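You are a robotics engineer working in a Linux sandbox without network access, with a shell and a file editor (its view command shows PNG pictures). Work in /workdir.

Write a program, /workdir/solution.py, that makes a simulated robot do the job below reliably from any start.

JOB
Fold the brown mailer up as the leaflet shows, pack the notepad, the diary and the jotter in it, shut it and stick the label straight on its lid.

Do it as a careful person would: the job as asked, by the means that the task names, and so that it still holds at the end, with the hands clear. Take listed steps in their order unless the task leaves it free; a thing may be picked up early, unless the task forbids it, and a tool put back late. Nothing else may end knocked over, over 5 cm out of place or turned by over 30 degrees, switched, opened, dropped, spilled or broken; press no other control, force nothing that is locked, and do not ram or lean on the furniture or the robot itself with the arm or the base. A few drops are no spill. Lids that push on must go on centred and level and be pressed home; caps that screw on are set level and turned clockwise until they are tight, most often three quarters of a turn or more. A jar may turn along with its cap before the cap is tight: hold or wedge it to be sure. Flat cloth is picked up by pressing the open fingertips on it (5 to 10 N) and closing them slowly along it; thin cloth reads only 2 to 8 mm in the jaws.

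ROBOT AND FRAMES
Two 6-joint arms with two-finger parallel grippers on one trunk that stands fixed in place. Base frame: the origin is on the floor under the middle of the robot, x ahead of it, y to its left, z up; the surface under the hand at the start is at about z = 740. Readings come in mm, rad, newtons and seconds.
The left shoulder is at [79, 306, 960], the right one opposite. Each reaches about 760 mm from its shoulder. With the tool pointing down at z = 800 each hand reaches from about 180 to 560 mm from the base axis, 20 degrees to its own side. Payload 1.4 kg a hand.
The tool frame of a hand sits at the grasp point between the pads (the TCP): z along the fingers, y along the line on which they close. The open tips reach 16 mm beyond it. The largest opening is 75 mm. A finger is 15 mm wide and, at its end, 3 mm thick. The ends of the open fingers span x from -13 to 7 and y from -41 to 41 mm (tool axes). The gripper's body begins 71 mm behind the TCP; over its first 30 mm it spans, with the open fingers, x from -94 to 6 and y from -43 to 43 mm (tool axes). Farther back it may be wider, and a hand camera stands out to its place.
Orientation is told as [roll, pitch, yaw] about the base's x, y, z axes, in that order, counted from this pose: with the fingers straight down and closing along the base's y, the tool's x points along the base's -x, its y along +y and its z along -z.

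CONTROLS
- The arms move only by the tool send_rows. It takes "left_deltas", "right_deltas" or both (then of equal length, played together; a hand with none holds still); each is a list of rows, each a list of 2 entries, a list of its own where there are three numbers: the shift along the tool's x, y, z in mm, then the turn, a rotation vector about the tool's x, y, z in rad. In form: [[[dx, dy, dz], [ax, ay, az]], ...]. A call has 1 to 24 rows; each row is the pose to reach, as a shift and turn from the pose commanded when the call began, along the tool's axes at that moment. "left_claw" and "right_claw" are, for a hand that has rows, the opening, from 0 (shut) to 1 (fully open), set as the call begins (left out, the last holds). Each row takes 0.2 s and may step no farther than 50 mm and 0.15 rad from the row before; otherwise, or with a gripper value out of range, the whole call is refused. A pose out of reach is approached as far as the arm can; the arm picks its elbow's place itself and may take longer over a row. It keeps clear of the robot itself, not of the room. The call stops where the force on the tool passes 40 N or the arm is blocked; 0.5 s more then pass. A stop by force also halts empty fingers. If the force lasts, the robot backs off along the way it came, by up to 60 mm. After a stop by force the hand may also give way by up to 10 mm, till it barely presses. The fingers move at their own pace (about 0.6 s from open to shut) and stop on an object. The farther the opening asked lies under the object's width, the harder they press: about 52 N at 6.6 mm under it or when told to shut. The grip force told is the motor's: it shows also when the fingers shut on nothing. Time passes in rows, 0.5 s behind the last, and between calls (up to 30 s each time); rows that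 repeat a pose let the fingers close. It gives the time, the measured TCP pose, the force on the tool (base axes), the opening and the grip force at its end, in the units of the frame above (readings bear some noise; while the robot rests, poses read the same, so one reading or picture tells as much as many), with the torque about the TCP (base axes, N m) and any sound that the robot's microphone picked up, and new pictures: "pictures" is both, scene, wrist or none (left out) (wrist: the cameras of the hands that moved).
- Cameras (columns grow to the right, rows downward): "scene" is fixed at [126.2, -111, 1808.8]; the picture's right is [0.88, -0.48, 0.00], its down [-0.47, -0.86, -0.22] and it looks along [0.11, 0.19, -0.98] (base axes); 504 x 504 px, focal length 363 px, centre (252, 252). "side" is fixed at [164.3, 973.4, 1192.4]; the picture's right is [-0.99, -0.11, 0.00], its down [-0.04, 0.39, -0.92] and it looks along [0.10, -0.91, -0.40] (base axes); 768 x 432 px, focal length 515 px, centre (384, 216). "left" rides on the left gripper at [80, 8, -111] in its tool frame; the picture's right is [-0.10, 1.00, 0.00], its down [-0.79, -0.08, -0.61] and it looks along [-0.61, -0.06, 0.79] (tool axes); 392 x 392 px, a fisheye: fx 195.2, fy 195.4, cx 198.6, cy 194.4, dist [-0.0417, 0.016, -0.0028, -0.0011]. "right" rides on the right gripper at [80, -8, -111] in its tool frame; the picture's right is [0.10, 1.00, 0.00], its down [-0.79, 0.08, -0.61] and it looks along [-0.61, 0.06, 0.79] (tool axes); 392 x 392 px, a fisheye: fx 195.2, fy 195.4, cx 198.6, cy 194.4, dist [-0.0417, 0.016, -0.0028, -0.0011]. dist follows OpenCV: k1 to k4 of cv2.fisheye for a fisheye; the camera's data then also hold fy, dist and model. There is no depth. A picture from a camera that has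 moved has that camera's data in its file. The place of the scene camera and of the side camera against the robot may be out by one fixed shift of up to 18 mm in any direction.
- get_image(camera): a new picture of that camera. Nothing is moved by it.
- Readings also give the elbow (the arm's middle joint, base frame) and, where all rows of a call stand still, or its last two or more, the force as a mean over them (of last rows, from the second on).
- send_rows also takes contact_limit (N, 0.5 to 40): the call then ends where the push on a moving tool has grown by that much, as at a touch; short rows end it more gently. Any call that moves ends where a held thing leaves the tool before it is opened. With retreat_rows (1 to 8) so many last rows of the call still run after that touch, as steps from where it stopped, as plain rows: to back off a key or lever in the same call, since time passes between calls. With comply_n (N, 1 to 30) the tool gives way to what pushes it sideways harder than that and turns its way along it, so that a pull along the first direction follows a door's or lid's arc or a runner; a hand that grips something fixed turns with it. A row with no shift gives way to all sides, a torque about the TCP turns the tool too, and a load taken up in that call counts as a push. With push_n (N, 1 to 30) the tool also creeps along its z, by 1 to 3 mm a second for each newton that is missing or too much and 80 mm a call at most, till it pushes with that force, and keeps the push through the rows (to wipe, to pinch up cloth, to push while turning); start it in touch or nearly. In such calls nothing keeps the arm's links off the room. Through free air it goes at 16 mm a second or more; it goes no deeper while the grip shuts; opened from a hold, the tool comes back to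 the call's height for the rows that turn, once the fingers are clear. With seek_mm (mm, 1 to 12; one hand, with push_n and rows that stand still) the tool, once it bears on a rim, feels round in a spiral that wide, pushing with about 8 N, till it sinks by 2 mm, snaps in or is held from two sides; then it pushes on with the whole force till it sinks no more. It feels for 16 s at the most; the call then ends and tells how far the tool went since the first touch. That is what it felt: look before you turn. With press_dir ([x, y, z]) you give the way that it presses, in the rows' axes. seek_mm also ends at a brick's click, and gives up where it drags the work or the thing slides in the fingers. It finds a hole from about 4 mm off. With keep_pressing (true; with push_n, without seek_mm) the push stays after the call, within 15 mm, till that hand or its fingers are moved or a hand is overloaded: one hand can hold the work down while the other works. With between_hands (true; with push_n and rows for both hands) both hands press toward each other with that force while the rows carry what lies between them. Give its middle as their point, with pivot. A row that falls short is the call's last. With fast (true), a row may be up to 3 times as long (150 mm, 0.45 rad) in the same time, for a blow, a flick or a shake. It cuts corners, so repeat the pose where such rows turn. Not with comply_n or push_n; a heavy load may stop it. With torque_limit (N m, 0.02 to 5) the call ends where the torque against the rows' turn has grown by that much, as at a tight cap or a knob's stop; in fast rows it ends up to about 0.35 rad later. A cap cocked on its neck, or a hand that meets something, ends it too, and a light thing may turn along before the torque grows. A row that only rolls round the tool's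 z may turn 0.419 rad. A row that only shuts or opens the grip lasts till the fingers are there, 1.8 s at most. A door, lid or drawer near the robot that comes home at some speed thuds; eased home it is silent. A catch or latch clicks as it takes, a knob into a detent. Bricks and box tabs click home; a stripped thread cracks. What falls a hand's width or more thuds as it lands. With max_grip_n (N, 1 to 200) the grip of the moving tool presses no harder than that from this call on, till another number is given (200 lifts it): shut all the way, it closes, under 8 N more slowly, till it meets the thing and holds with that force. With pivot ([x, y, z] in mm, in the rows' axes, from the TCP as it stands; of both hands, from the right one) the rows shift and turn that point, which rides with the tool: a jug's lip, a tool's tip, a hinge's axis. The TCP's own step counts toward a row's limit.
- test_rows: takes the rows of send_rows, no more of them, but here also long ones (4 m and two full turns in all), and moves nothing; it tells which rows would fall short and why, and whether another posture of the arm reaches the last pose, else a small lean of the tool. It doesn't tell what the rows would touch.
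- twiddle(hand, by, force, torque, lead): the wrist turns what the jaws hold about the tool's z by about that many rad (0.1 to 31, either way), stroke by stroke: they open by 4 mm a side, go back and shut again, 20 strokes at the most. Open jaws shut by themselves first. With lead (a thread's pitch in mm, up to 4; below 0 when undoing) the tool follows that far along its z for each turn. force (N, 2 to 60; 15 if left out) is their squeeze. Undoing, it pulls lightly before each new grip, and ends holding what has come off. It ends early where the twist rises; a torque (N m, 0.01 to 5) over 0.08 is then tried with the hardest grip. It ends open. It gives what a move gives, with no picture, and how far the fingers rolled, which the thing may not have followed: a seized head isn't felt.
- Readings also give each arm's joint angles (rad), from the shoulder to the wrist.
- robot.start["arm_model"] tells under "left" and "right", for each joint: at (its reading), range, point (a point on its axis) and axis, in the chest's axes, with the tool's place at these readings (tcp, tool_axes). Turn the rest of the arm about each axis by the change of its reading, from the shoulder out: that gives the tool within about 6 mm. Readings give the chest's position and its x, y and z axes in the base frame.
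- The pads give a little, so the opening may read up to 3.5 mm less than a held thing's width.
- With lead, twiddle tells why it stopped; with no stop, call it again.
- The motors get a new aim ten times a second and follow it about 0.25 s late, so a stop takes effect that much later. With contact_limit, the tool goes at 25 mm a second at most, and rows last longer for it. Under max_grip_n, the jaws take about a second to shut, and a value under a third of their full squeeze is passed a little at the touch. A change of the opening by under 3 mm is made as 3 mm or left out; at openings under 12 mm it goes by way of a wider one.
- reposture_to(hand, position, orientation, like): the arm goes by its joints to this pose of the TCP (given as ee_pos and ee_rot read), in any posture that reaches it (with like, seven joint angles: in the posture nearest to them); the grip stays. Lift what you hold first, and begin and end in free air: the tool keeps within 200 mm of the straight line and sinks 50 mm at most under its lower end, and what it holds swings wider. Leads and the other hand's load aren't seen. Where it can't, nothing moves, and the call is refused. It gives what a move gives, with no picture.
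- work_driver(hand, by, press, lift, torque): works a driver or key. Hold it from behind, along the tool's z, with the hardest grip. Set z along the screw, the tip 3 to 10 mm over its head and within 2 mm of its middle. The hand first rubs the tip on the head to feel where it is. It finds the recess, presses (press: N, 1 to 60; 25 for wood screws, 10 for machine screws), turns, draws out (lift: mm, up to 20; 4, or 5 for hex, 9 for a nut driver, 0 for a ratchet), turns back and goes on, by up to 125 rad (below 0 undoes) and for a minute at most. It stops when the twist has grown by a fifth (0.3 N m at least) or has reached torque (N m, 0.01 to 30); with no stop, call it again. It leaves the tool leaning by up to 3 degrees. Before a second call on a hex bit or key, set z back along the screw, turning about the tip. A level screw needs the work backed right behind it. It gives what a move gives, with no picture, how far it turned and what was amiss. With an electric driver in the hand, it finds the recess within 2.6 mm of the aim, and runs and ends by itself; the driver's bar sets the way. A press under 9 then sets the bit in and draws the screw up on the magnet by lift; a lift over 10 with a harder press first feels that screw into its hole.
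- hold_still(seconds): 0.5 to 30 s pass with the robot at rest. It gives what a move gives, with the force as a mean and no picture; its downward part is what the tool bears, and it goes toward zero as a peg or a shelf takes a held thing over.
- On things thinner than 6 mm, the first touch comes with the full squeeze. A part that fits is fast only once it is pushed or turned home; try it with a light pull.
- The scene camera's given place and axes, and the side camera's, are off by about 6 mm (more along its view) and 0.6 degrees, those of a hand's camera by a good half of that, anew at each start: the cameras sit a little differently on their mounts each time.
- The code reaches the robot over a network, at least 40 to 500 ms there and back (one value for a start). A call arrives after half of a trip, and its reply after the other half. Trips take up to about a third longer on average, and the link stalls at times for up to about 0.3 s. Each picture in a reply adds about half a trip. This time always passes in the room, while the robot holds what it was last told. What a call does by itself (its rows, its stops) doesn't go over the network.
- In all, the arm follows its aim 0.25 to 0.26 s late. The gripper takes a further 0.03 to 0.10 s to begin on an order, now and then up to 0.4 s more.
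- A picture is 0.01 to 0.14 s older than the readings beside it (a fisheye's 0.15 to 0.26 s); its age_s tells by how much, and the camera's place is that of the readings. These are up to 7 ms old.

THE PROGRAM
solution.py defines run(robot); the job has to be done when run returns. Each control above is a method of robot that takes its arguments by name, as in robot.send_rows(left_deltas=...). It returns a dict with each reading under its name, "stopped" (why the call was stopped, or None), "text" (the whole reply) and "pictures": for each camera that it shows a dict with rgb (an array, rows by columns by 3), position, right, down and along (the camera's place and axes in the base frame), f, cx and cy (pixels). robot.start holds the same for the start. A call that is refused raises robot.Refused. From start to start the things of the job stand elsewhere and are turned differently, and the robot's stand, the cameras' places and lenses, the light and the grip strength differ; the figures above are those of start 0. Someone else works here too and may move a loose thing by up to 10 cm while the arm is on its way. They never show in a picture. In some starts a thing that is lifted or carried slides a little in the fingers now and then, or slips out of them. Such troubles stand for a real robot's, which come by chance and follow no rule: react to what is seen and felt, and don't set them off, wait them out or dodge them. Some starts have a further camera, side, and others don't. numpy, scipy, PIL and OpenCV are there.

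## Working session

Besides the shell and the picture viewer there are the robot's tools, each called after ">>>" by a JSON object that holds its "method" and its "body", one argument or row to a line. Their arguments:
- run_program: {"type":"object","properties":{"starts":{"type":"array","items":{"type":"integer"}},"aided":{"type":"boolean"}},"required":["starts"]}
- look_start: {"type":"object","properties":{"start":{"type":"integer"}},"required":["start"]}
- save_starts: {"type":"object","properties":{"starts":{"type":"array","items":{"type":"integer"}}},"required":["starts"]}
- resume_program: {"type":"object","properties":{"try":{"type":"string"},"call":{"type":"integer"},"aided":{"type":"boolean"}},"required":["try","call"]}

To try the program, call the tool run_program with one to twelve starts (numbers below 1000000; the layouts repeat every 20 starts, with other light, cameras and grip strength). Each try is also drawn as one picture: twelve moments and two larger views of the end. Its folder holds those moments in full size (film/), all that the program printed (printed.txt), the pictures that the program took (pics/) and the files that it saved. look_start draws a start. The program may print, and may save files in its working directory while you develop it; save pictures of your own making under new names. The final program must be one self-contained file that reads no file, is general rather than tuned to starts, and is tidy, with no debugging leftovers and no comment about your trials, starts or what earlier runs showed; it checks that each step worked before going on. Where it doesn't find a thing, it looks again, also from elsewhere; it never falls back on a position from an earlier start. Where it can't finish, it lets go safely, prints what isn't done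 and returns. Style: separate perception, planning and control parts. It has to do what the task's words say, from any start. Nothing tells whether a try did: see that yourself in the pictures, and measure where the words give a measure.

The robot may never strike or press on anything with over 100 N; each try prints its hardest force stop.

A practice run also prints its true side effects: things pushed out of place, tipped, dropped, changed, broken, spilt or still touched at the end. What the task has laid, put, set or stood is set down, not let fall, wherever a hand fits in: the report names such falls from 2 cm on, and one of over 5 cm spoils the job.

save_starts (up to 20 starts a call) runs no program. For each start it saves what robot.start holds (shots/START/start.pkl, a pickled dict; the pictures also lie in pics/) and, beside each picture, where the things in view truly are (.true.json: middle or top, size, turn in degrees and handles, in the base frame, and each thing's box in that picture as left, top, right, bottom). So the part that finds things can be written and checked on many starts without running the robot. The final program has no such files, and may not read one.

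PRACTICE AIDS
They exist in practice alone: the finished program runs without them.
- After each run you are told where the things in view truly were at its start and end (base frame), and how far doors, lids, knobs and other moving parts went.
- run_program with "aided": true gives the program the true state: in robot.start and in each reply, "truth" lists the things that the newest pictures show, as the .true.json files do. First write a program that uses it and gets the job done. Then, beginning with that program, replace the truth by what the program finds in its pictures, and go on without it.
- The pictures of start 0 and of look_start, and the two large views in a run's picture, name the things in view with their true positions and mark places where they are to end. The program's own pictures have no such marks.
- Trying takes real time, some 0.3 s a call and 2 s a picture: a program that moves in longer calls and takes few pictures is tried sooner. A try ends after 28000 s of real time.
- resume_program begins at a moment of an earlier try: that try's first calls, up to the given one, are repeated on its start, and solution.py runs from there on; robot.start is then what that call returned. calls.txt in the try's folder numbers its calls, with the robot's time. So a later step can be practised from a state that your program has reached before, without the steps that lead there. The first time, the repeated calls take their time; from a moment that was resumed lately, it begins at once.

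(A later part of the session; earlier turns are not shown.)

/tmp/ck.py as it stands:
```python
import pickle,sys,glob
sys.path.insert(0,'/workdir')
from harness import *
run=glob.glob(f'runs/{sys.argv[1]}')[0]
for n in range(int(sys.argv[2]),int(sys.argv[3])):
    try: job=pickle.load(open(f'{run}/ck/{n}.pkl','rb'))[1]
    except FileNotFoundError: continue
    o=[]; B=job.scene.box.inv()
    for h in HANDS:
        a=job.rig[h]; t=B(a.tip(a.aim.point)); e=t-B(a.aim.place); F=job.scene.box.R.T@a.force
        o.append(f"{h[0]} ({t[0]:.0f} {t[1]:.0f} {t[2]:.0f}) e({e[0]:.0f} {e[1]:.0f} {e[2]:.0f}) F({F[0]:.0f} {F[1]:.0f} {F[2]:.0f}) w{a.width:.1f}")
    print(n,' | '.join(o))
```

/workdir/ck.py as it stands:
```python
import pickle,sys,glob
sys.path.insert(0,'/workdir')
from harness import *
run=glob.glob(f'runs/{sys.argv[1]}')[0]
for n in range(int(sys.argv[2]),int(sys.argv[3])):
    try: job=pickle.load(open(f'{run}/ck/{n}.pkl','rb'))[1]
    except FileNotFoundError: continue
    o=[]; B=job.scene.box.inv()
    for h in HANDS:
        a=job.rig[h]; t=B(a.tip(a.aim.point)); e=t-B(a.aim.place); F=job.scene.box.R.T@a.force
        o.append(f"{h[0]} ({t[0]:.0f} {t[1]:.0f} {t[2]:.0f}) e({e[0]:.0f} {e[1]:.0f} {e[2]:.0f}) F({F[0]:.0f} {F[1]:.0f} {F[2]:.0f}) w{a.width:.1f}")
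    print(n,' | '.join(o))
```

```bash
cd /workdir && ls && wc -l src/*.py && python3 ck.py 157_start97 255 300
```

```text
__pycache__
al.py
build.py
cal11.pkl
cal15.pkl
cal4.pkl
ck.py
clr.py
col.py
dev.py
dry.py
dryall
ed.py
full.py
geo0.py
harness.py
harness_ctx9.py
harness_old.py
ik.py
labels.pkl
lg
lib.py
lib_ctx9.py
lib_old.py
lk.py
mont.py
o1
o2
ov
pics
prof.pkl
q.py
runs
s3.py
shots
solution.py
src
src_bak_129
src_bak_138
src_bak_146
src_bak_148
src_ctx9
src_old
start0
surveys.pkl
t1.py
t10.py
t11.py
t12.py
t13.py
t14.py
t15.py
t16.py
t17.py
t18.py
t19.py
t2.py
t20.py
t21.py
t22.py
t23.py
t24.py
t25.py
t26.py
t27.py
t28.py
t29.py
t3.py
t30.py
t31.py
t32.py
t33.py
t34.py
t35.py
t36.py
t37.py
t38.py
t39.py
t4.py
t40.py
t41.py
t42.py
t43.py
t44.py
t45.py
t5.py
t50.py
t51.out
t51.py
t52.py
t53.py
t54.py
t55.py
t56.py
t57.py
t58.py
t6.py
t60.py
t61.py
t62.py
t63.py
t64.py
t7.py
t70.py
t71.py
t72.py
t8.py
t9.py
tf.py
tl.py
v
   200 src/a_geometry.py
   150 src/b_arm.py
   204 src/c_vision.py
   329 src/d_scene.py
   269 src/e_planning.py
   215 src/f_control.py
   274 src/g_worker.py
   472 src/h_folder.py
   132 src/i_packer.py
   121 src/j_lid.py
   133 src/k_label.py
    47 src/l_run.py
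  2546 total
255 l (56 78 102) e(-9 4 -7) F(4 1 19) w2.1 | r (-7 -232 94) e(1 -1 -1) F(1 1 2) w0.0
256 l (56 78 102) e(-9 4 -7) F(5 1 18) w2.1 | r (-13 -220 63) e(-1 -2 -1) F(0 -0 4) w0.0
257 l (56 78 103) e(-9 4 -7) F(3 1 19) w2.1 | r (-11 -153 88) e(1 4 5) F(5 1 -3) w0.0
258 l (55 77 102) e(-9 4 -7) F(3 3 19) w2.1 | r (-14 -105 96) e(-2 9 7) F(2 -1 -2) w60.2
259 l (56 78 102) e(-9 4 -7) F(3 -1 20) w2.1 | r (-17 -84 16) e(-9 -8 -9) F(-1 -0 3) w60.5
260 l (56 78 102) e(-9 4 -7) F(4 1 19) w2.1 | r (-14 -106 19) e(-6 -1 -3) F(-3 -2 2) w8.4
261 l (56 78 102) e(-9 4 -7) F(4 -0 19) w2.1 | r (-18 -105 16) e(-4 1 -3) F(4 3 14) w8.4
262 l (56 78 102) e(-9 5 -7) F(3 1 21) w2.1 | r (-21 -106 14) e(-7 0 -5) F(-6 -13 16) w16.1
263 l (56 79 102) e(-9 5 -7) F(3 2 20) w2.1 | r (-24 -106 13) e(-10 0 -6) F(-5 -13 17) w22.0
264 l (55 79 102) e(-9 5 -7) F(3 3 18) w2.4 | r (-26 -104 17) e(-2 2 4) F(2 -4 4) w21.3
265 l (55 79 102) e(-10 5 -7) F(2 2 18) w2.1 | r (-25 -99 19) e(-1 7 5) F(1 1 2) w39.2
269 l (54 79 102) e(-10 5 -7) F(3 2 20) w2.1 | r (-28 -132 128) e(-1 0 -2) F(2 4 -0) w39.2
273 l (56 78 102) e(-10 4 -7) F(3 1 19) w2.1 | r (-15 -229 96) e(-2 1 1) F(-1 0 2) w0.0
274 l (56 78 102) e(-10 4 -7) F(3 -0 20) w2.1 | r (-12 -218 119) e(0 0 -1) F(3 0 -2) w0.0
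275 l (56 78 102) e(-10 4 -7) F(3 0 20) w2.1 | r (-13 -146 27) e(-1 -1 1) F(-4 -3 2) w74.9
276 l (55 77 102) e(-11 3 -7) F(2 5 19) w2.1 | r (-12 -108 53) e(0 3 8) F(-5 -9 5) w74.9
277 l (55 77 102) e(-10 3 -7) F(2 5 20) w2.1 | r (-12 -108 53) e(0 3 7) F(-1 -4 6) w42.7
278 l (55 77 102) e(-11 4 -7) F(3 3 20) w2.1 | r (-12 -110 22) e(-0 1 -3) F(1 -1 4) w42.0
279 l (55 77 102) e(-11 4 -7) F(3 3 20) w2.1 | r (-10 -108 19) e(-2 -3 -3) F(2 3 0) w8.4
280 l (55 77 102) e(-11 4 -7) F(3 4 19) w2.1 | r (-13 -109 15) e(-3 -1 -4) F(2 4 13) w8.4
281 l (55 77 102) e(-11 4 -8) F(3 4 20) w2.1 | r (-17 -109 13) e(-7 -1 -6) F(-5 -13 16) w17.1
282 l (55 77 102) e(-11 4 -8) F(3 4 20) w2.4 | r (-19 -109 12) e(-10 -1 -7) F(-5 -13 16) w22.8
283 l (54 77 102) e(-11 4 -7) F(4 5 18) w2.4 | r (-22 -107 16) e(-3 2 4) F(4 -1 4) w21.7
284 l (54 77 102) e(-12 4 -7) F(2 4 20) w2.4 | r (-20 -102 17) e(-1 7 5) F(1 -0 2) w39.9
288 l (54 79 102) e(-12 3 -7) F(3 3 20) w2.1 | r (-34 -129 129) e(-0 0 -1) F(2 3 -0) w39.9
292 l (55 78 102) e(-12 3 -7) F(3 2 19) w2.1 | r (-15 -230 94) e(-1 -1 -1) F(-1 0 1) w0.0
293 l (56 78 102) e(-11 3 -7) F(2 2 18) w2.1 | r (-12 -219 117) e(-0 -1 -3) F(2 0 -2) w0.0
294 l (55 78 102) e(-12 3 -7) F(2 2 20) w2.1 | r (-11 -145 28) e(1 -0 1) F(-3 -3 2) w74.9
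295 l (56 77 103) e(-11 3 -7) F(1 5 19) w2.1 | r (-11 -108 53) e(1 3 7) F(-5 -10 4) w74.9
296 l (56 77 103) e(-11 3 -7) F(1 4 19) w2.1 | r (-12 -108 53) e(0 4 7) F(-1 -4 5) w42.7
297 l (56 78 103) e(-11 3 -7) F(2 3 19) w2.1 | r (-14 -110 21) e(-2 1 -5) F(-0 -2 2) w42.3
298 l (56 78 102) e(-11 3 -7) F(2 3 19) w2.1 | r (-11 -108 18) e(-3 -3 -4) F(1 4 0) w8.4
299 l (56 78 102) e(-11 3 -7) F(3 2 19) w2.1 | r (-14 -109 14) e(-3 -1 -4) F(2 4 14) w8.4
```

```bash
cd /workdir && cat src/h_folder.py
```

```text
SPLAYED_EAR = -41.0     # the angle to which the table bends the front ears back when their wall is overfolded


class BoxFolder(Worker):
    """Folds the flat blank up into an open box.

    A crease keeps only about half of the angle that it is bent by, so the panels are overfolded, and one hand
    holds the box while the other works.
    """

    def place_blank(self, tolerances=((10, 4), (10, 4), (12, 5), (16, 7), (20, 10))):
        """Drag the blank until it stands where its walls are raised, closely if that can be had."""
        stations = Stations(self.scene)
        for tolerance in tolerances:
            if self.stands_at(stations.raising, *tolerance):
                return
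            self.drag(stations.route(self.box), (np.clip(350 - self.box.p[0], 0, 40), 145, CARD))
        raise Failed("the blank does not slide into place")

    def keep_in_place(self):
        self.place_blank([(30, 12)] * 3)

    def raise_back_wall(self):
        def attempt():
            self.fold("left wing", 9, LEFT, lambda: self.pry_wing(LEFT), {"left wing": 12}, tries=5)
            self.swing_lid_up(LEFT)

        self.fold("back", 32, LEFT, attempt, {"back": 45, "left wing": 14, "lid": 0})

    def raise_front_wall(self):
        def attempt():
            if not self.folds["tilt"]:
                self.keep_in_place()
            self.tip_back(LEFT)
            self.folds["tilt"] = likely = self.folds["back"] - 2
            self.scene.locate()
            self.folds["tilt"] = (self.folds["tilt"] + likely) / 2
            self.catch_front_wall(RIGHT)
            self.bend_front_wall(RIGHT, Stations(self.scene).folding)

        def raised():
            return self.folds["front"] > 40 and self.folds["tilt"] < 15

        if not raised():
            self.repeat("the front wall does not stay up", RIGHT, attempt, raised, {"front": 52, "tilt": 0})
        self.folds.update({f"{hand} front ear": SPLAYED_EAR for hand in HANDS})
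        self.fold("front", 74, LEFT, lambda: self.overfold_front_wall(LEFT), {"front": 85}, tries=2)

    def fold_ears(self):
        def attempt():
            if hand == LEFT:
                self.hold_down(RIGHT)
            else:
                self.hold_front_wall(LEFT)
            self.fold_ear(hand, wall)

        for hand in HANDS:
            for wall in ("front", "back"):
                self.fold(f"{hand} {wall} ear", 60, hand, attempt, {f"{hand} {wall} ear": 88, wall: self.folds[wall]})

    def fold_right_wall(self):
        station, watched = Stations(self.scene).folding, ("back", "left wing")
        if "right outer" not in self.scene.locked:
            if not self.stands_at(station, 30, 14):
                self.hold_front_wall(LEFT)
                self.carry(LEFT, station)
                self.scene.locate()
            if not self.flap_is_up(RIGHT):
                self.repeat("the right flap does not stay up", RIGHT, lambda: self.raise_side(RIGHT),
                            lambda: self.flap_is_up(RIGHT), {"right outer": 40, "back": self.folds["back"]})
            self.hold_floor(RIGHT)
            if self.pinches(LEFT):
                self.let_go(LEFT)
            self.travel(LEFT, self.aim(LEFT, (-30, 180, 170), (-45, 10, 40)))
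            self.scene.locate({name: self.folds[name] for name in watched})
            self.repeat("the lid is not caught", LEFT, lambda: self.take_lid(LEFT), lambda: self.folds["back"] > 78
                        and self.pinches(LEFT), {"back": 88, "lid": 2, "left wing": 3})
            self.steady_lid(LEFT)
            self.lift_off([RIGHT], 120)
            self.beside_flap(RIGHT)
            self.steady_lid(LEFT)
            self.lock_side(RIGHT, 5)
            self.press([RIGHT], 10)
            self.release_lid(LEFT)
        self.scene.locate({"back": 85, "left wing": 0})

    def fold_left_wall(self):
        stations = Stations(self.scene)
        self.hold_side_wall(RIGHT)
        if "left outer" not in self.scene.locked:
            if self.flap_is_up(LEFT):
                self.press([RIGHT], 20)
                self.beside_flap(LEFT)
            else:
                self.under_flap(LEFT, stations.rolling)
            self.lock_side(LEFT, 0)
            self.let_go(LEFT, 30, 80)
            self.scene.locate({"back": 90})
        self.carry(RIGHT, stations.packing)
        watched = {f"{hand} {crease}": LOCKED_SIDE[crease] for hand in HANDS for crease in ("outer", "inner")}
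        self.scene.locate(watched)
        if min(self.folds[name] for name in watched) < 80:
            raise Failed("a side wall has sprung open")
        self.scene.lock({"front": 90.0, "back": 90.0, **watched})

    # ---- Back wall -----------------------------------------------------------

    def pry_wing(self, hand):
        """Lift the lid's wing off the table by the friction of one fingertip pushed against its edge."""
        rig, holder, turn = self.rig, OTHER[hand], (0, 5, 15)
        radius, preload, out, up = 48.5, 9.0, vec(0, 1, 0), vec(0, 0, 1)
        self.keep_in_place()
        held = (0, 10, 20) + vec(0, 1, 1) * np.interp(self.box.p[1], (40, 130), (0, 12))
        rig.move({holder: self.aim(holder, (165, 50, 50), held),
                  hand: self.aim(hand, (180, 160, 50), turn, point=OUTER_PAD)}, claws={hand: FULL_OPENING, holder: 0}, rest=1)
        self.hold(holder, (165, 50, CARD), held, 22)
        self.scene.locate()
        self.touch({hand: self.aim(hand, (180, 152, 0), turn, point=OUTER_PAD)})
        start = self.here(hand)
        start[1] = 144
        rig.move(self.braced(hand, [self.aim(hand, start, turn, -push * out - 3.5 * up, OUTER_PAD) for push in (5, 5, preload)]),
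                 speed=10, rest=1)
        crease, aims = self.here(hand) - radius * out, []
        for rise in np.r_[0, 0, np.cumsum(np.minimum(np.linspace(0.8, 5, 40), 3.0))][:25]:
            _, radial, tangent = rx(min(np.degrees(rise / radius), 55)).T
            aims.append(self.aim(hand, crease + radius * radial, turn,
                                 -preload * radial + 2 * min(rise / 6, 1) * tangent, OUTER_PAD))
        rig.move(self.braced(hand, aims))
        away = self.aim(hand, crease + (radius + 18) * radial, turn, point=OUTER_PAD)
        rig.move(self.braced(hand, [aims[-1].relaxed(), away]), speed=100)
        self.lift_off([holder], 60)

    def on_lid(self, hand, angle, radius, v, turn, moment=0.0, gap=1.5, point=TIP, roll=False):
        """A fingertip on the lid's outer face while the back wall stands at this angle; the hand may roll with it."""
        radial, _, tangent = ry(-angle).T
        aim = self.aim(hand, vec(59, v, CARD / 2) + radius * radial - gap * tangent, turn, moment / radius * tangent, point)
        aim.R = aim.R @ rz(roll * SIDE[hand] * min(angle, 90))
        return aim

    def swing_lid_up(self, hand):
        """Slip a finger under the raised wing and on under the lid, and swing lid and back wall up together."""
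        rig, holder, flat, held = self.rig, OTHER[hand], (0, 0, 60), (-90, 22, 25)
        self.keep_in_place()
        spot = max(-42, 295 - self.box.p[0]), 0
        rig.move({hand: self.aim(hand, (185, 165, 40), flat, point=OUTER_PAD), holder: self.aim(holder, (*spot, 50), held)},
                 claws={hand: FULL_OPENING, holder: 0})
        self.hold(holder, (*spot, CARD), held, 22)
        rig.move({hand: [self.aim(hand, place, flat, point=OUTER_PAD) for place in ((185, 160, 6), (185, 135, 5))]}, speed=50)
        rig.move(self.braced(hand, [self.aim(hand, (185, v, 5), flat, force, OUTER_PAD) for v, force in (
            (115, (0, -2, 1)), (98, (0, -2.5, 1.5)), (82, (0, -2.5, 1.5)))]), speed=30, rest=1)
        rig.move(self.braced(hand, [
            self.on_lid(hand, angle, radius, v, flat, moment, point=OUTER_PAD, roll=True) for angle, radius, moment, v in (
                (8, 125, 250, 82), (15, 123, 400, 82), (30, 120, 420, 82), (45, 118, 420, 82), (60, 116, 420, 82),
                (75, 116, 420, 82), (90, 116, 400, 82), (107, 116, 380, 82), (90, 120, 200, 82), (70, 124, 50, 82),
                (50, 128, 0, 82), (42, 128, 0, 175))]), speed=100, rest=1)
        self.lift_off([holder], 60)

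    # ---- Front wall ----------------------------------------------------------

    def wall(self, name, angle, tilt=0.0):
        """The frame in which the front or back wall, at this crease angle, stands upright."""
        return panel_poses({name: angle}, tipped(self.box, tilt))[name] @ panel_poses({name: 90})[name].inv()

    def tip_back(self, hand):
        """Press the raised lid down, so that the floor and the front wall rise off the table."""
        turn = (-90, 25, 35)
        self.rig.move({hand: [self.aim(hand, (60, 200, 160), (-45, 10, 45)), self.aim(hand, (0, 170, 175), turn),
                              self.aim(hand, (10, 60, 175), turn)],
                       OTHER[hand]: self.aim(OTHER[hand], (-50, 260, 170), (-90, 20, 15))})
        self.rig.move({hand: [self.on_lid(hand, angle, 175, 60, turn, gap=-4) for angle in (85, 68, 50, 35, 22)]},
                      speed=120, rest=1)

    def catch_front_wall(self, hand):
        frame, turn = self.wall("front", self.folds["front"], self.folds["tilt"]), (-90, -10, 20)
        self.rig.move({hand: self.aim(hand, (-59, 70, 85), turn, frame=frame)}, claws={hand: 52})
        self.rig.move({hand: self.aim(hand, (-59, 60, 34), turn, frame=frame)}, speed=80, rest=1)
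        self.rig.grip(hand, 0, 8, max_grip_n=30)
        if not self.pinches(hand):
            raise Blocked("the front wall is not caught")

    def bend_front_wall(self, hand, goal):
        """Crease the pinched front wall by pressing the floor back onto the table, and take the blank to the goal."""
        rig, other, turn, tilt = self.rig, OTHER[hand], (-90, 0, 20), self.folds["tilt"]
        rig.move({other: [self.by(other, rig[other].aim, (0, 60, 40)), self.aim(other, (60, 250, 150), (-60, 10, 40))]})
        rig.move({hand: [self.aim(hand, (-59, 60, 34), (-90, -10 * (1 - s), 20), (0, 0, -2 - 5 * s),
                                  frame=self.wall("front", 100 * s, tilt * (1 - s))) for s in (0.4, 0.7, 1.0)]}, speed=80, rest=1)
        self.scene.locate({"front": 99, "tilt": 0})
        grip = vec(-59, *self.here(hand)[1:])
        rig.move({hand: [self.aim(hand, grip + (0, 0, 2), turn, frame=self.box.toward(goal, s)) for s in (0, 0.5, 1)]
                  + [self.aim(hand, grip, turn, (0, 0, -3), frame=goal)]}, speed=80, rest=1)
        self.scene.box = goal
        self.scene.locate({"front": 90})
        rig.move({hand: self.aim(hand, grip, turn, (0, 0, -2), frame=self.wall("front", 60))})
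        self.let_go(hand)

    def hold_down(self, hand):
        """Keep a fingertip pressed on the floor, clear of the front wall's swing."""
        turn = (-90, 0, 42)
        if not self.rig[hand].aim.force.any():
            self.travel(hand, self.aim(hand, (-10, 80, 100), turn), claws={hand: 0})
            self.rig.move({hand: self.aim(hand, (25, 55, 50), turn)})
            self.hold(hand, (25, 55, CARD), turn, 18)

    def overfold_front_wall(self, hand):
        """Press the front wall nearly flat, so that it springs back to upright; the other hand stays on the floor."""
        rig = self.rig

        def on(angle, moment=0.0, gap=2.0, turn=(0, 0, 25)):
            backward, _, tangent = ry(angle).T
            radius = np.interp(angle, (110, 145), (40, 46))
            return self.aim(hand, vec(-59, 24, CARD / 2) - radius * backward - gap * tangent, turn,
                            moment / radius * (tangent + np.interp(angle, (115, 145), (0.3, 0.18)) * backward))

        under = (-85, 25, 25)
        self.hold_down(OTHER[hand])
        rig.move({hand: self.aim(hand, (-80, 130, 150), (-45, 10, 25))}, claws={hand: 0})
        for _ in range(3):
            rig.move({hand: [self.aim(hand, place, under) for place in ((-112, 44, 100), (-112, 24, 26))]})
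            rig.move(self.braced(hand, [on(*step) for step in (
                (48, 0, 14, under), (62, 50, 6, under), (80, 180, 5, (-85, 20, 25)), (98, 260, 5, (-60, 10, 25)),
                (115, 320, 5, (-25, 0, 25)), (132, 420, 4))]), speed=80, rest=1)
            rig.move(self.braced(hand, [on(*step) for step in ((145, 750), (157, 1050), (164, 1300))]), speed=80, rest=2)
            slipped = self.here(hand)[0] < -32
            rig.move(self.braced(hand, [on(*step) for step in (
                (160, 600), (145, 400, 3), (125, 250, 5), (105, 80, 10), (90, 0, 25), (90, 0, 45))]), speed=80)
            rig.move({hand: self.aim(hand, (-100, 90, 100), (20, 0, 15))})
            if not slipped:
                break
            self.scene.locate()

    def on_front_wall(self, hand, angle, force=NO_FORCE, rise=0.0, at=(36, 34)):
        return self.aim(hand, (-59, at[0], at[1] + rise), (-90, 0, 42), force, frame=self.wall("front", angle))

    def hold_front_wall(self, hand):
        """Keep the front wall pinched upright; the other hand steadies the floor until it is."""
        other = OTHER[hand]
        if not self.pinches(hand):
            self.hold_down(other)
            self.repeat("the front wall is not caught", hand, lambda: self.take_front_wall(hand),
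                        lambda: self.pinches(hand), {"front": 90})
            self.lift_off([other], 90)
            self.rig.move({other: self.aim(other, (-40, 200, 130), (20, 5, 20))})
            self.scene.locate({"back": self.folds["back"]})

    def take_front_wall(self, hand):
        rig, angle = self.rig, self.folds["front"]
        rig.move({hand: [self.aim(hand, (-40, 130, 130), (-45, 10, 35)), self.on_front_wall(hand, angle, rise=50)]},
                 claws={hand: 30})
        rig.move({hand: self.on_front_wall(hand, angle)}, speed=80, rest=1)
        rig.grip(hand, 0, 7, max_grip_n=45)
        rig.move({hand: [self.on_front_wall(hand, angle, (0, 0, -8)), self.on_front_wall(hand, 90, (0, 0, -8))]}, rest=1)

    # ---- Ears ----------------------------------------------------------------

    def on_ear(self, hand, wall, angle, push=0.0):
        """A fingertip on the outer face of the ear of the front or back wall."""
        s, t = (1 if wall == "back" else -1), np.radians(angle)
        radial, tangent = vec(-s * np.sin(t), np.cos(t), 0), vec(-s * np.cos(t), -np.sin(t), 0)
        lean = self.box.inv() @ self.wall(wall, self.folds[wall] - np.interp(angle, (90, 170), (0, 3.5 + 3.5 * s)))
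        if wall == "back":
            turn = (0, np.interp(angle, (0, 95, 120), (10, 20, 22)), np.interp(angle, (20, 70, 160), (45, 38, 15)))
            gap = np.interp(angle, (0, 90, 150), (6, 2, 6))
        else:
            turn = (50, np.interp(angle, (-40, 0), (0, 5)), np.interp(angle, (-40, 95), (10, 25)))
            gap = 5
        return self.aim(hand, lean(vec(59 * s, 105, 32) + 39 * radial - gap * tangent), turn, push * lean.R @ tangent)

    def fold_ear(self, hand, wall):
        start = 0.0 if wall == "back" else SPLAYED_EAR
        if wall == "back":
            lean = self.box.inv() @ self.wall(wall, self.folds[wall])
            behind = [np.maximum(lean(place), (0, 0, 5.5)) for place in ((80, 144, 76), (78, 144, 40))]
            behind = [self.aim(hand, place, (0, 12, 45)) for place in behind]
            approach = [self.by(hand, behind[0], shift) for shift in ((-10, 45, 110), (0, 36, 36))]
        else:
            behind = [self.on_ear(hand, wall, start - 22)]
            approach = [self.by(hand, behind[0], (0, 0, 70))]
        swing = [self.on_ear(hand, wall, angle, np.interp(angle - start, (0, 30, 100, 170), (0, 1.0, 1.6, 2.2)))
                 for angle in np.linspace(start, 176 if wall == "back" else 160, 9)]
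        self.rig.move({hand: approach}, claws={hand: 0})
        self.rig.move({hand: behind + swing}, speed=100, rest=1)
        back = [self.on_ear(hand, wall, angle) for angle in (145, 125, 105, 85, 65)]
        self.rig.move({hand: back + [self.by(hand, back[-1], (0, 30, 70))]}, speed=100, rest=1)

    # ---- Side walls ----------------------------------------------------------

    def on_side(self, hand, angles, radius, u, turn, moment=0.0, drag=0.0, gap=4.5, point=TIP):
        """A fingertip on the inner wall's outer face, at the angles of the side's three creases."""
        place = vec(u, 108.2, CARD / 2)
        for angle, length in zip(np.cumsum(angles), (58.1, 6.9, radius)):
            _, radial, tangent = rx(angle).T
            place = place + length * radial
        force = moment / (radius + (65 if angles[1] < 10 else 7)) * (tangent + drag * radial)
        return self.aim(hand, place - gap * tangent, turn, force, point)

    def raise_side(self, hand):
        """The other hand lifts the box by its front wall, so that a finger gets under the side flap and swings it up."""
        rig, holder, low = self.rig, OTHER[hand], (0, 8, 37)
        self.hold_front_wall(holder)
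        at = self.here(holder)[1:]
        rig.move({holder: self.on_front_wall(holder, 90, at=at)})
        rig.move({hand: [self.aim(hand, (-30, 240, 130), low), self.aim(hand, (-30, 240, 48), low)],
                  holder: self.on_front_wall(holder, 90, (0, 0, 1), rise=75, at=at)}, speed=120, rest=1)
        rig.move({hand: self.aim(hand, (-30, 196, 46), low)}, speed=80)
        swing = [self.on_side(hand, (angle, 0, 0), 34, u, turn, moment) for angle, u, turn, moment in (
            (30, -28, low, 200), (45, -24, low, 220), (65, -20, (0, 14, 40), 260), (88, -15, (0, 20, 35), 330))]
        rig.move({hand: swing[0], holder: self.on_front_wall(holder, 90, rise=-1, at=at)}, speed=80)
        rig.move({hand: swing[0], holder: self.on_front_wall(holder, 90, (0, 0, -18), at=at)}, rest=1)
        rig.move(self.braced(hand, swing), speed=100, rest=1)
        away = [self.aim(hand, (-22, 235, 85), low), self.aim(hand, (-22, 220, 170), low)]
        rig.move(self.braced(hand, [aim.relaxed() for aim in swing[:0:-1]] + away), rest=1)

    def hold_floor(self, hand):
        turn = (0, 28, 20)
        self.rig.move({hand: [self.aim(hand, (-15, 130, 140), turn), self.aim(hand, (-11, 50, 90), turn)]}, claws={hand: 0})
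        self.hold(hand, (-11, 50, CARD), turn, 18)

    def astride_lid(self, hand, angle, radius, v, opening, force=NO_FORCE):
        """The fork about the lid's side edge, its rear finger at the lid's outer face."""
        aim = self.on_lid(hand, angle, radius, v, (0, 0, 60), point=fingertip(opening), roll=True)
        slant = np.interp(self.box.p[1], (30, 150), (0, 22)) * np.interp(angle, (30, 85), (1, 0))
        return Aim(aim.place, rz(slant) @ aim.R, self.box.R @ force, aim.point)

    def take_lid(self, hand):
        """Pinch the lid from the side and hold the back wall upright by it; its raised wing must fit in the fork."""
        rig, start = self.rig, self.folds["back"] - 9
        wide = np.interp(self.folds[f"{hand} wing"], (16, 34), (56, FULL_OPENING))
        rig.move({hand: [self.aim(hand, (60, 200, 170), (-30, 0, 50)), self.astride_lid(hand, start, 122, 175, wide)]},
                 claws={hand: wide})
        rig.move({hand: self.astride_lid(hand, start, 120, 80, wide)}, speed=100)
        rig.move(self.braced(hand, [self.astride_lid(hand, angle, 108, 80, wide, push * ry(-angle)[:, 2])
                                    for angle, push in ((start + 12, 0.5), (75, 2), (90, 3))]), speed=100)
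        rig.move({hand: [self.astride_lid(hand, 90, 108, 80, opening, (-3, 0, 0)) for opening in (wide / 2, 3)]},
                 claws={hand: 0}, rest=5, max_grip_n=50)
        if not self.pinches(hand) or self.here(hand)[1] > 95:
            raise Blocked("the lid is not caught")
        rig.move({hand: self.astride_lid(hand, 90, 108, 80, 3, (-5, 0, -22))}, rest=1)

    def steady_lid(self, hand):
        """Keep the back wall from leaning outward; that would lift its ear under the side wall's top."""
        lag = self.here(hand)[0] - 56
        if lag > 1.5:
            self.rig.move({hand: self.by(hand, self.rig[hand].aim, (-lag, 0, 0))}, speed=40, rest=1)

    def release_lid(self, hand):
        """Let the lid go, and on the way out bend its raised wing back out of the side flap's way."""
        rig = self.rig
        rig.move({hand: rig[hand].aim.relaxed()}, rest=1)
        rig.grip(hand, 40)
        aim = rig[hand].aim
        rig.move({hand: [self.by(hand, aim, shift) for shift in ((0, 48, 10), (42, 48, 10), (42, 80, 10))]
                  + [self.aim(hand, (60, 190, 150), (-45, 10, 45))]}, speed=100, rest=1)

    def beside_flap(self, hand):
        """Bring the fingertips to the outer side of the raised flap, and see on the way how it stands."""
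        turn = (0, 10, 42)
        self.rig.move({hand: [self.aim(hand, place, turn) for place in ((-25, 200, 150), (-15, 228, 95))]}, claws={hand: 0})
        self.scene.locate({f"{hand} outer": self.folds[f"{hand} outer"]})
        self.rig.move({hand: self.aim(hand, (-12, 218, np.interp(self.curl(hand), (20, 90), (64, 120))), turn)})

    def curl(self, hand):
        """By how much the inner wall is already rolled against the outer one."""
        return self.folds[f"{hand} top"] + self.folds[f"{hand} inner"]

    def flap_is_up(self, hand):
        """Whether a fingertip can get at the flap's outer face."""
        return self.folds[f"{hand} outer"] + self.curl(hand) / 3 > 25

    def side_stands(self, hand):
        return self.folds[f"{hand} outer"] > 80 and self.curl(hand) > 160

    def lock_side(self, hand, pull):
        """Roll the side flap over the ears, click its tabs into the floor and keep hold of it.

        A click may go unheard, so a wall that has been levered in also counts as locked if it then stands by itself.
        """
        upright = (0, np.interp(self.box.p[0], (372, 390), (22, 30)), 0)
        for _ in range(3):
            clicks = self.rig.clicks + 2
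            if self.side_stands(hand):
                self.hold_side_wall(hand)
            elif self.curl(hand) < 50:
                self.roll_side(hand, upright, pull)
            else:
                self.fork_side(hand, upright, pull)
            levered = self.lever_in(hand, upright, clicks)
            heard = levered and self.rig.clicks >= clicks
            if not heard:
                self.leave_side(hand, upright)
            if heard or levered and self.side_stands(hand):
                self.scene.lock(on_the(hand, LOCKED_SIDE))
                return self.hold_side_wall(hand)
            self.beside_flap(hand)
        raise Failed(f"the {hand} wall does not click into the floor")

    def roll_side(self, hand, upright, pull):
        """Swing the flap up and roll its inner wall over the ears with one finger, the other waiting outside."""
        rig, finger, start, lean = self.rig, fingertip(-60), self.folds[f"{hand} outer"], upright[1]

        def on(angles, radius, turn, *push, point=finger):
            outer, top, inner = angles
            curl = max(self.curl(hand), top + inner)
            top = min(curl - inner, 90)
            return self.on_side(hand, (max(outer, start), top, curl - top), radius, -12, turn, *push, point=point)

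        rig.move(self.braced(hand, [on((0, 0, 0), 42, (0, 10, 42), 60, point=TIP),
                                    on((62, 0, 0), 30, (0, 20, 42), 180, point=TIP)], 0.6, pull), speed=80)
        rig.move(self.braced(hand, [on((88, 3, 3), 22, (0, 28, 35), 300, 0, 4.5)], 0.6, pull), claws={hand: 60}, rest=1)
        rig.move(self.braced(hand, [
            on((90, 25, 12), 22, (0, lean, 25), 220, 0.3, 4), on((90, 50, 14), 22, (0, lean, 15), 240, 0.3, 3),
            on((90, 75, 16), 20, (0, lean, 5), 250, 0.4, 2), on((90, 90, 20), 18, upright, 260, 0.4, 1.5),
            self.aim(hand, (-8, 75, 32), upright, (0, 2, -3), finger), self.aim(hand, (-8, 76, 25), upright, (0, 2, -2), finger)],
            0.6, pull), speed=50, rest=1)

    def fork_side(self, hand, upright, pull):
        """Take a flap that is curled already in the open fork: one finger raises it, the other rolls it down inside."""
        rig, start, narrow = self.rig, max(self.folds[f"{hand} outer"], 20), 42

        def on(angle, push, opening=FULL_OPENING, turn=(0, 15, 42), radius=44, down=0.0):
            _, radial, tangent = rx(angle).T
            return self.aim(hand, vec(-12, 108.2, CARD / 2) + radius * radial - 3 * tangent, turn,
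                            push * tangent - (0, 0, down), fingertip(opening))

        under = on(start - 12, 0)
        rig.move({hand: [self.by(hand, under, (0, 45, 50)), under]}, claws={hand: FULL_OPENING}, speed=100)
        rig.move(self.braced(hand, [on(angle, 5) for angle in np.linspace(start, 90, 4)], 0.6, pull), speed=80, rest=1)
        rig.move(self.braced(hand, [on(90, 5, narrow)], 0.6, pull), claws={hand: narrow}, rest=2)
        rig.move(self.braced(hand, [on(90, 4, narrow, upright, 40, 3), on(90, 2, narrow, upright, 24, 3)], 0.6, pull),
                 speed=50, rest=1)

    def lever_in(self, hand, upright, clicks):
        """Squeeze the rolled wall and lean the hand over it, which shears the tabs down into their slots.

        Tells whether the wall was in the fingers.
        """
        rig = self.rig
        rig.move({hand: self.aim(hand, (-8, 105, 22), upright)}, claws={hand: 0}, rest=5, max_grip_n=200)
        if not self.pinches(hand, 3):
            return False
        grip = self.here(hand)
        for lean in (0, -16, -23):
            if not lean or rig.clicks < clicks:
                rig.move({hand: self.aim(hand, grip, (*upright[:2], lean), (0, 0, -16))}, rest=2)
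        return True

    def leave_side(self, hand, upright):
        """Let the rolled wall go without drawing its tabs up, and see whether it stands."""
        rig = self.rig
        self.press([hand], 2)
        rig.grip(hand, rig[hand].width + 18)
        rig.move({hand: [self.aim(hand, place, upright) for place in ((-8, 104, 25), (-22, 103, 78), (-35, 130, 130))]},
                 speed=100, rest=1)
        self.scene.locate(on_the(hand, STANDING_SIDE), on_the(hand, SPRUNG_SIDE))

    def under_flap(self, hand, goal):
        """The other hand tilts the box by its finished wall, so that a finger gets under the flat flap."""
        rig, holder, low, turn = self.rig, OTHER[hand], (0, 10, 45), (0, 25, 0)
        grip = self.here(holder)

        def held(roll, force=NO_FORCE):
            frame = self.box @ about(vec(0, -110 * SIDE[hand], 0), rx(SIDE[hand] * roll))
            return self.aim(holder, grip, turn, force, frame=frame)

        rig.move({holder: held(0)})
        self.scene.box = goal
        rig.move({holder: [held(0, (0, 0, -2)), held(15, (0, 0, -4))],
                  hand: [self.aim(hand, (-12, 250, 150), low), self.aim(hand, (-12, 245, 50), low)]}, claws={hand: 0}, rest=1)
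        rig.move({hand: self.aim(hand, (-12, 198, 46), low)}, speed=80)
        rig.move({hand: self.on_side(hand, (30, 0, 0), 34, -12, low, 200), holder: held(0, (0, 0, -20))}, speed=60, rest=1)
        self.folds[f"{hand} outer"] = 30.0
```

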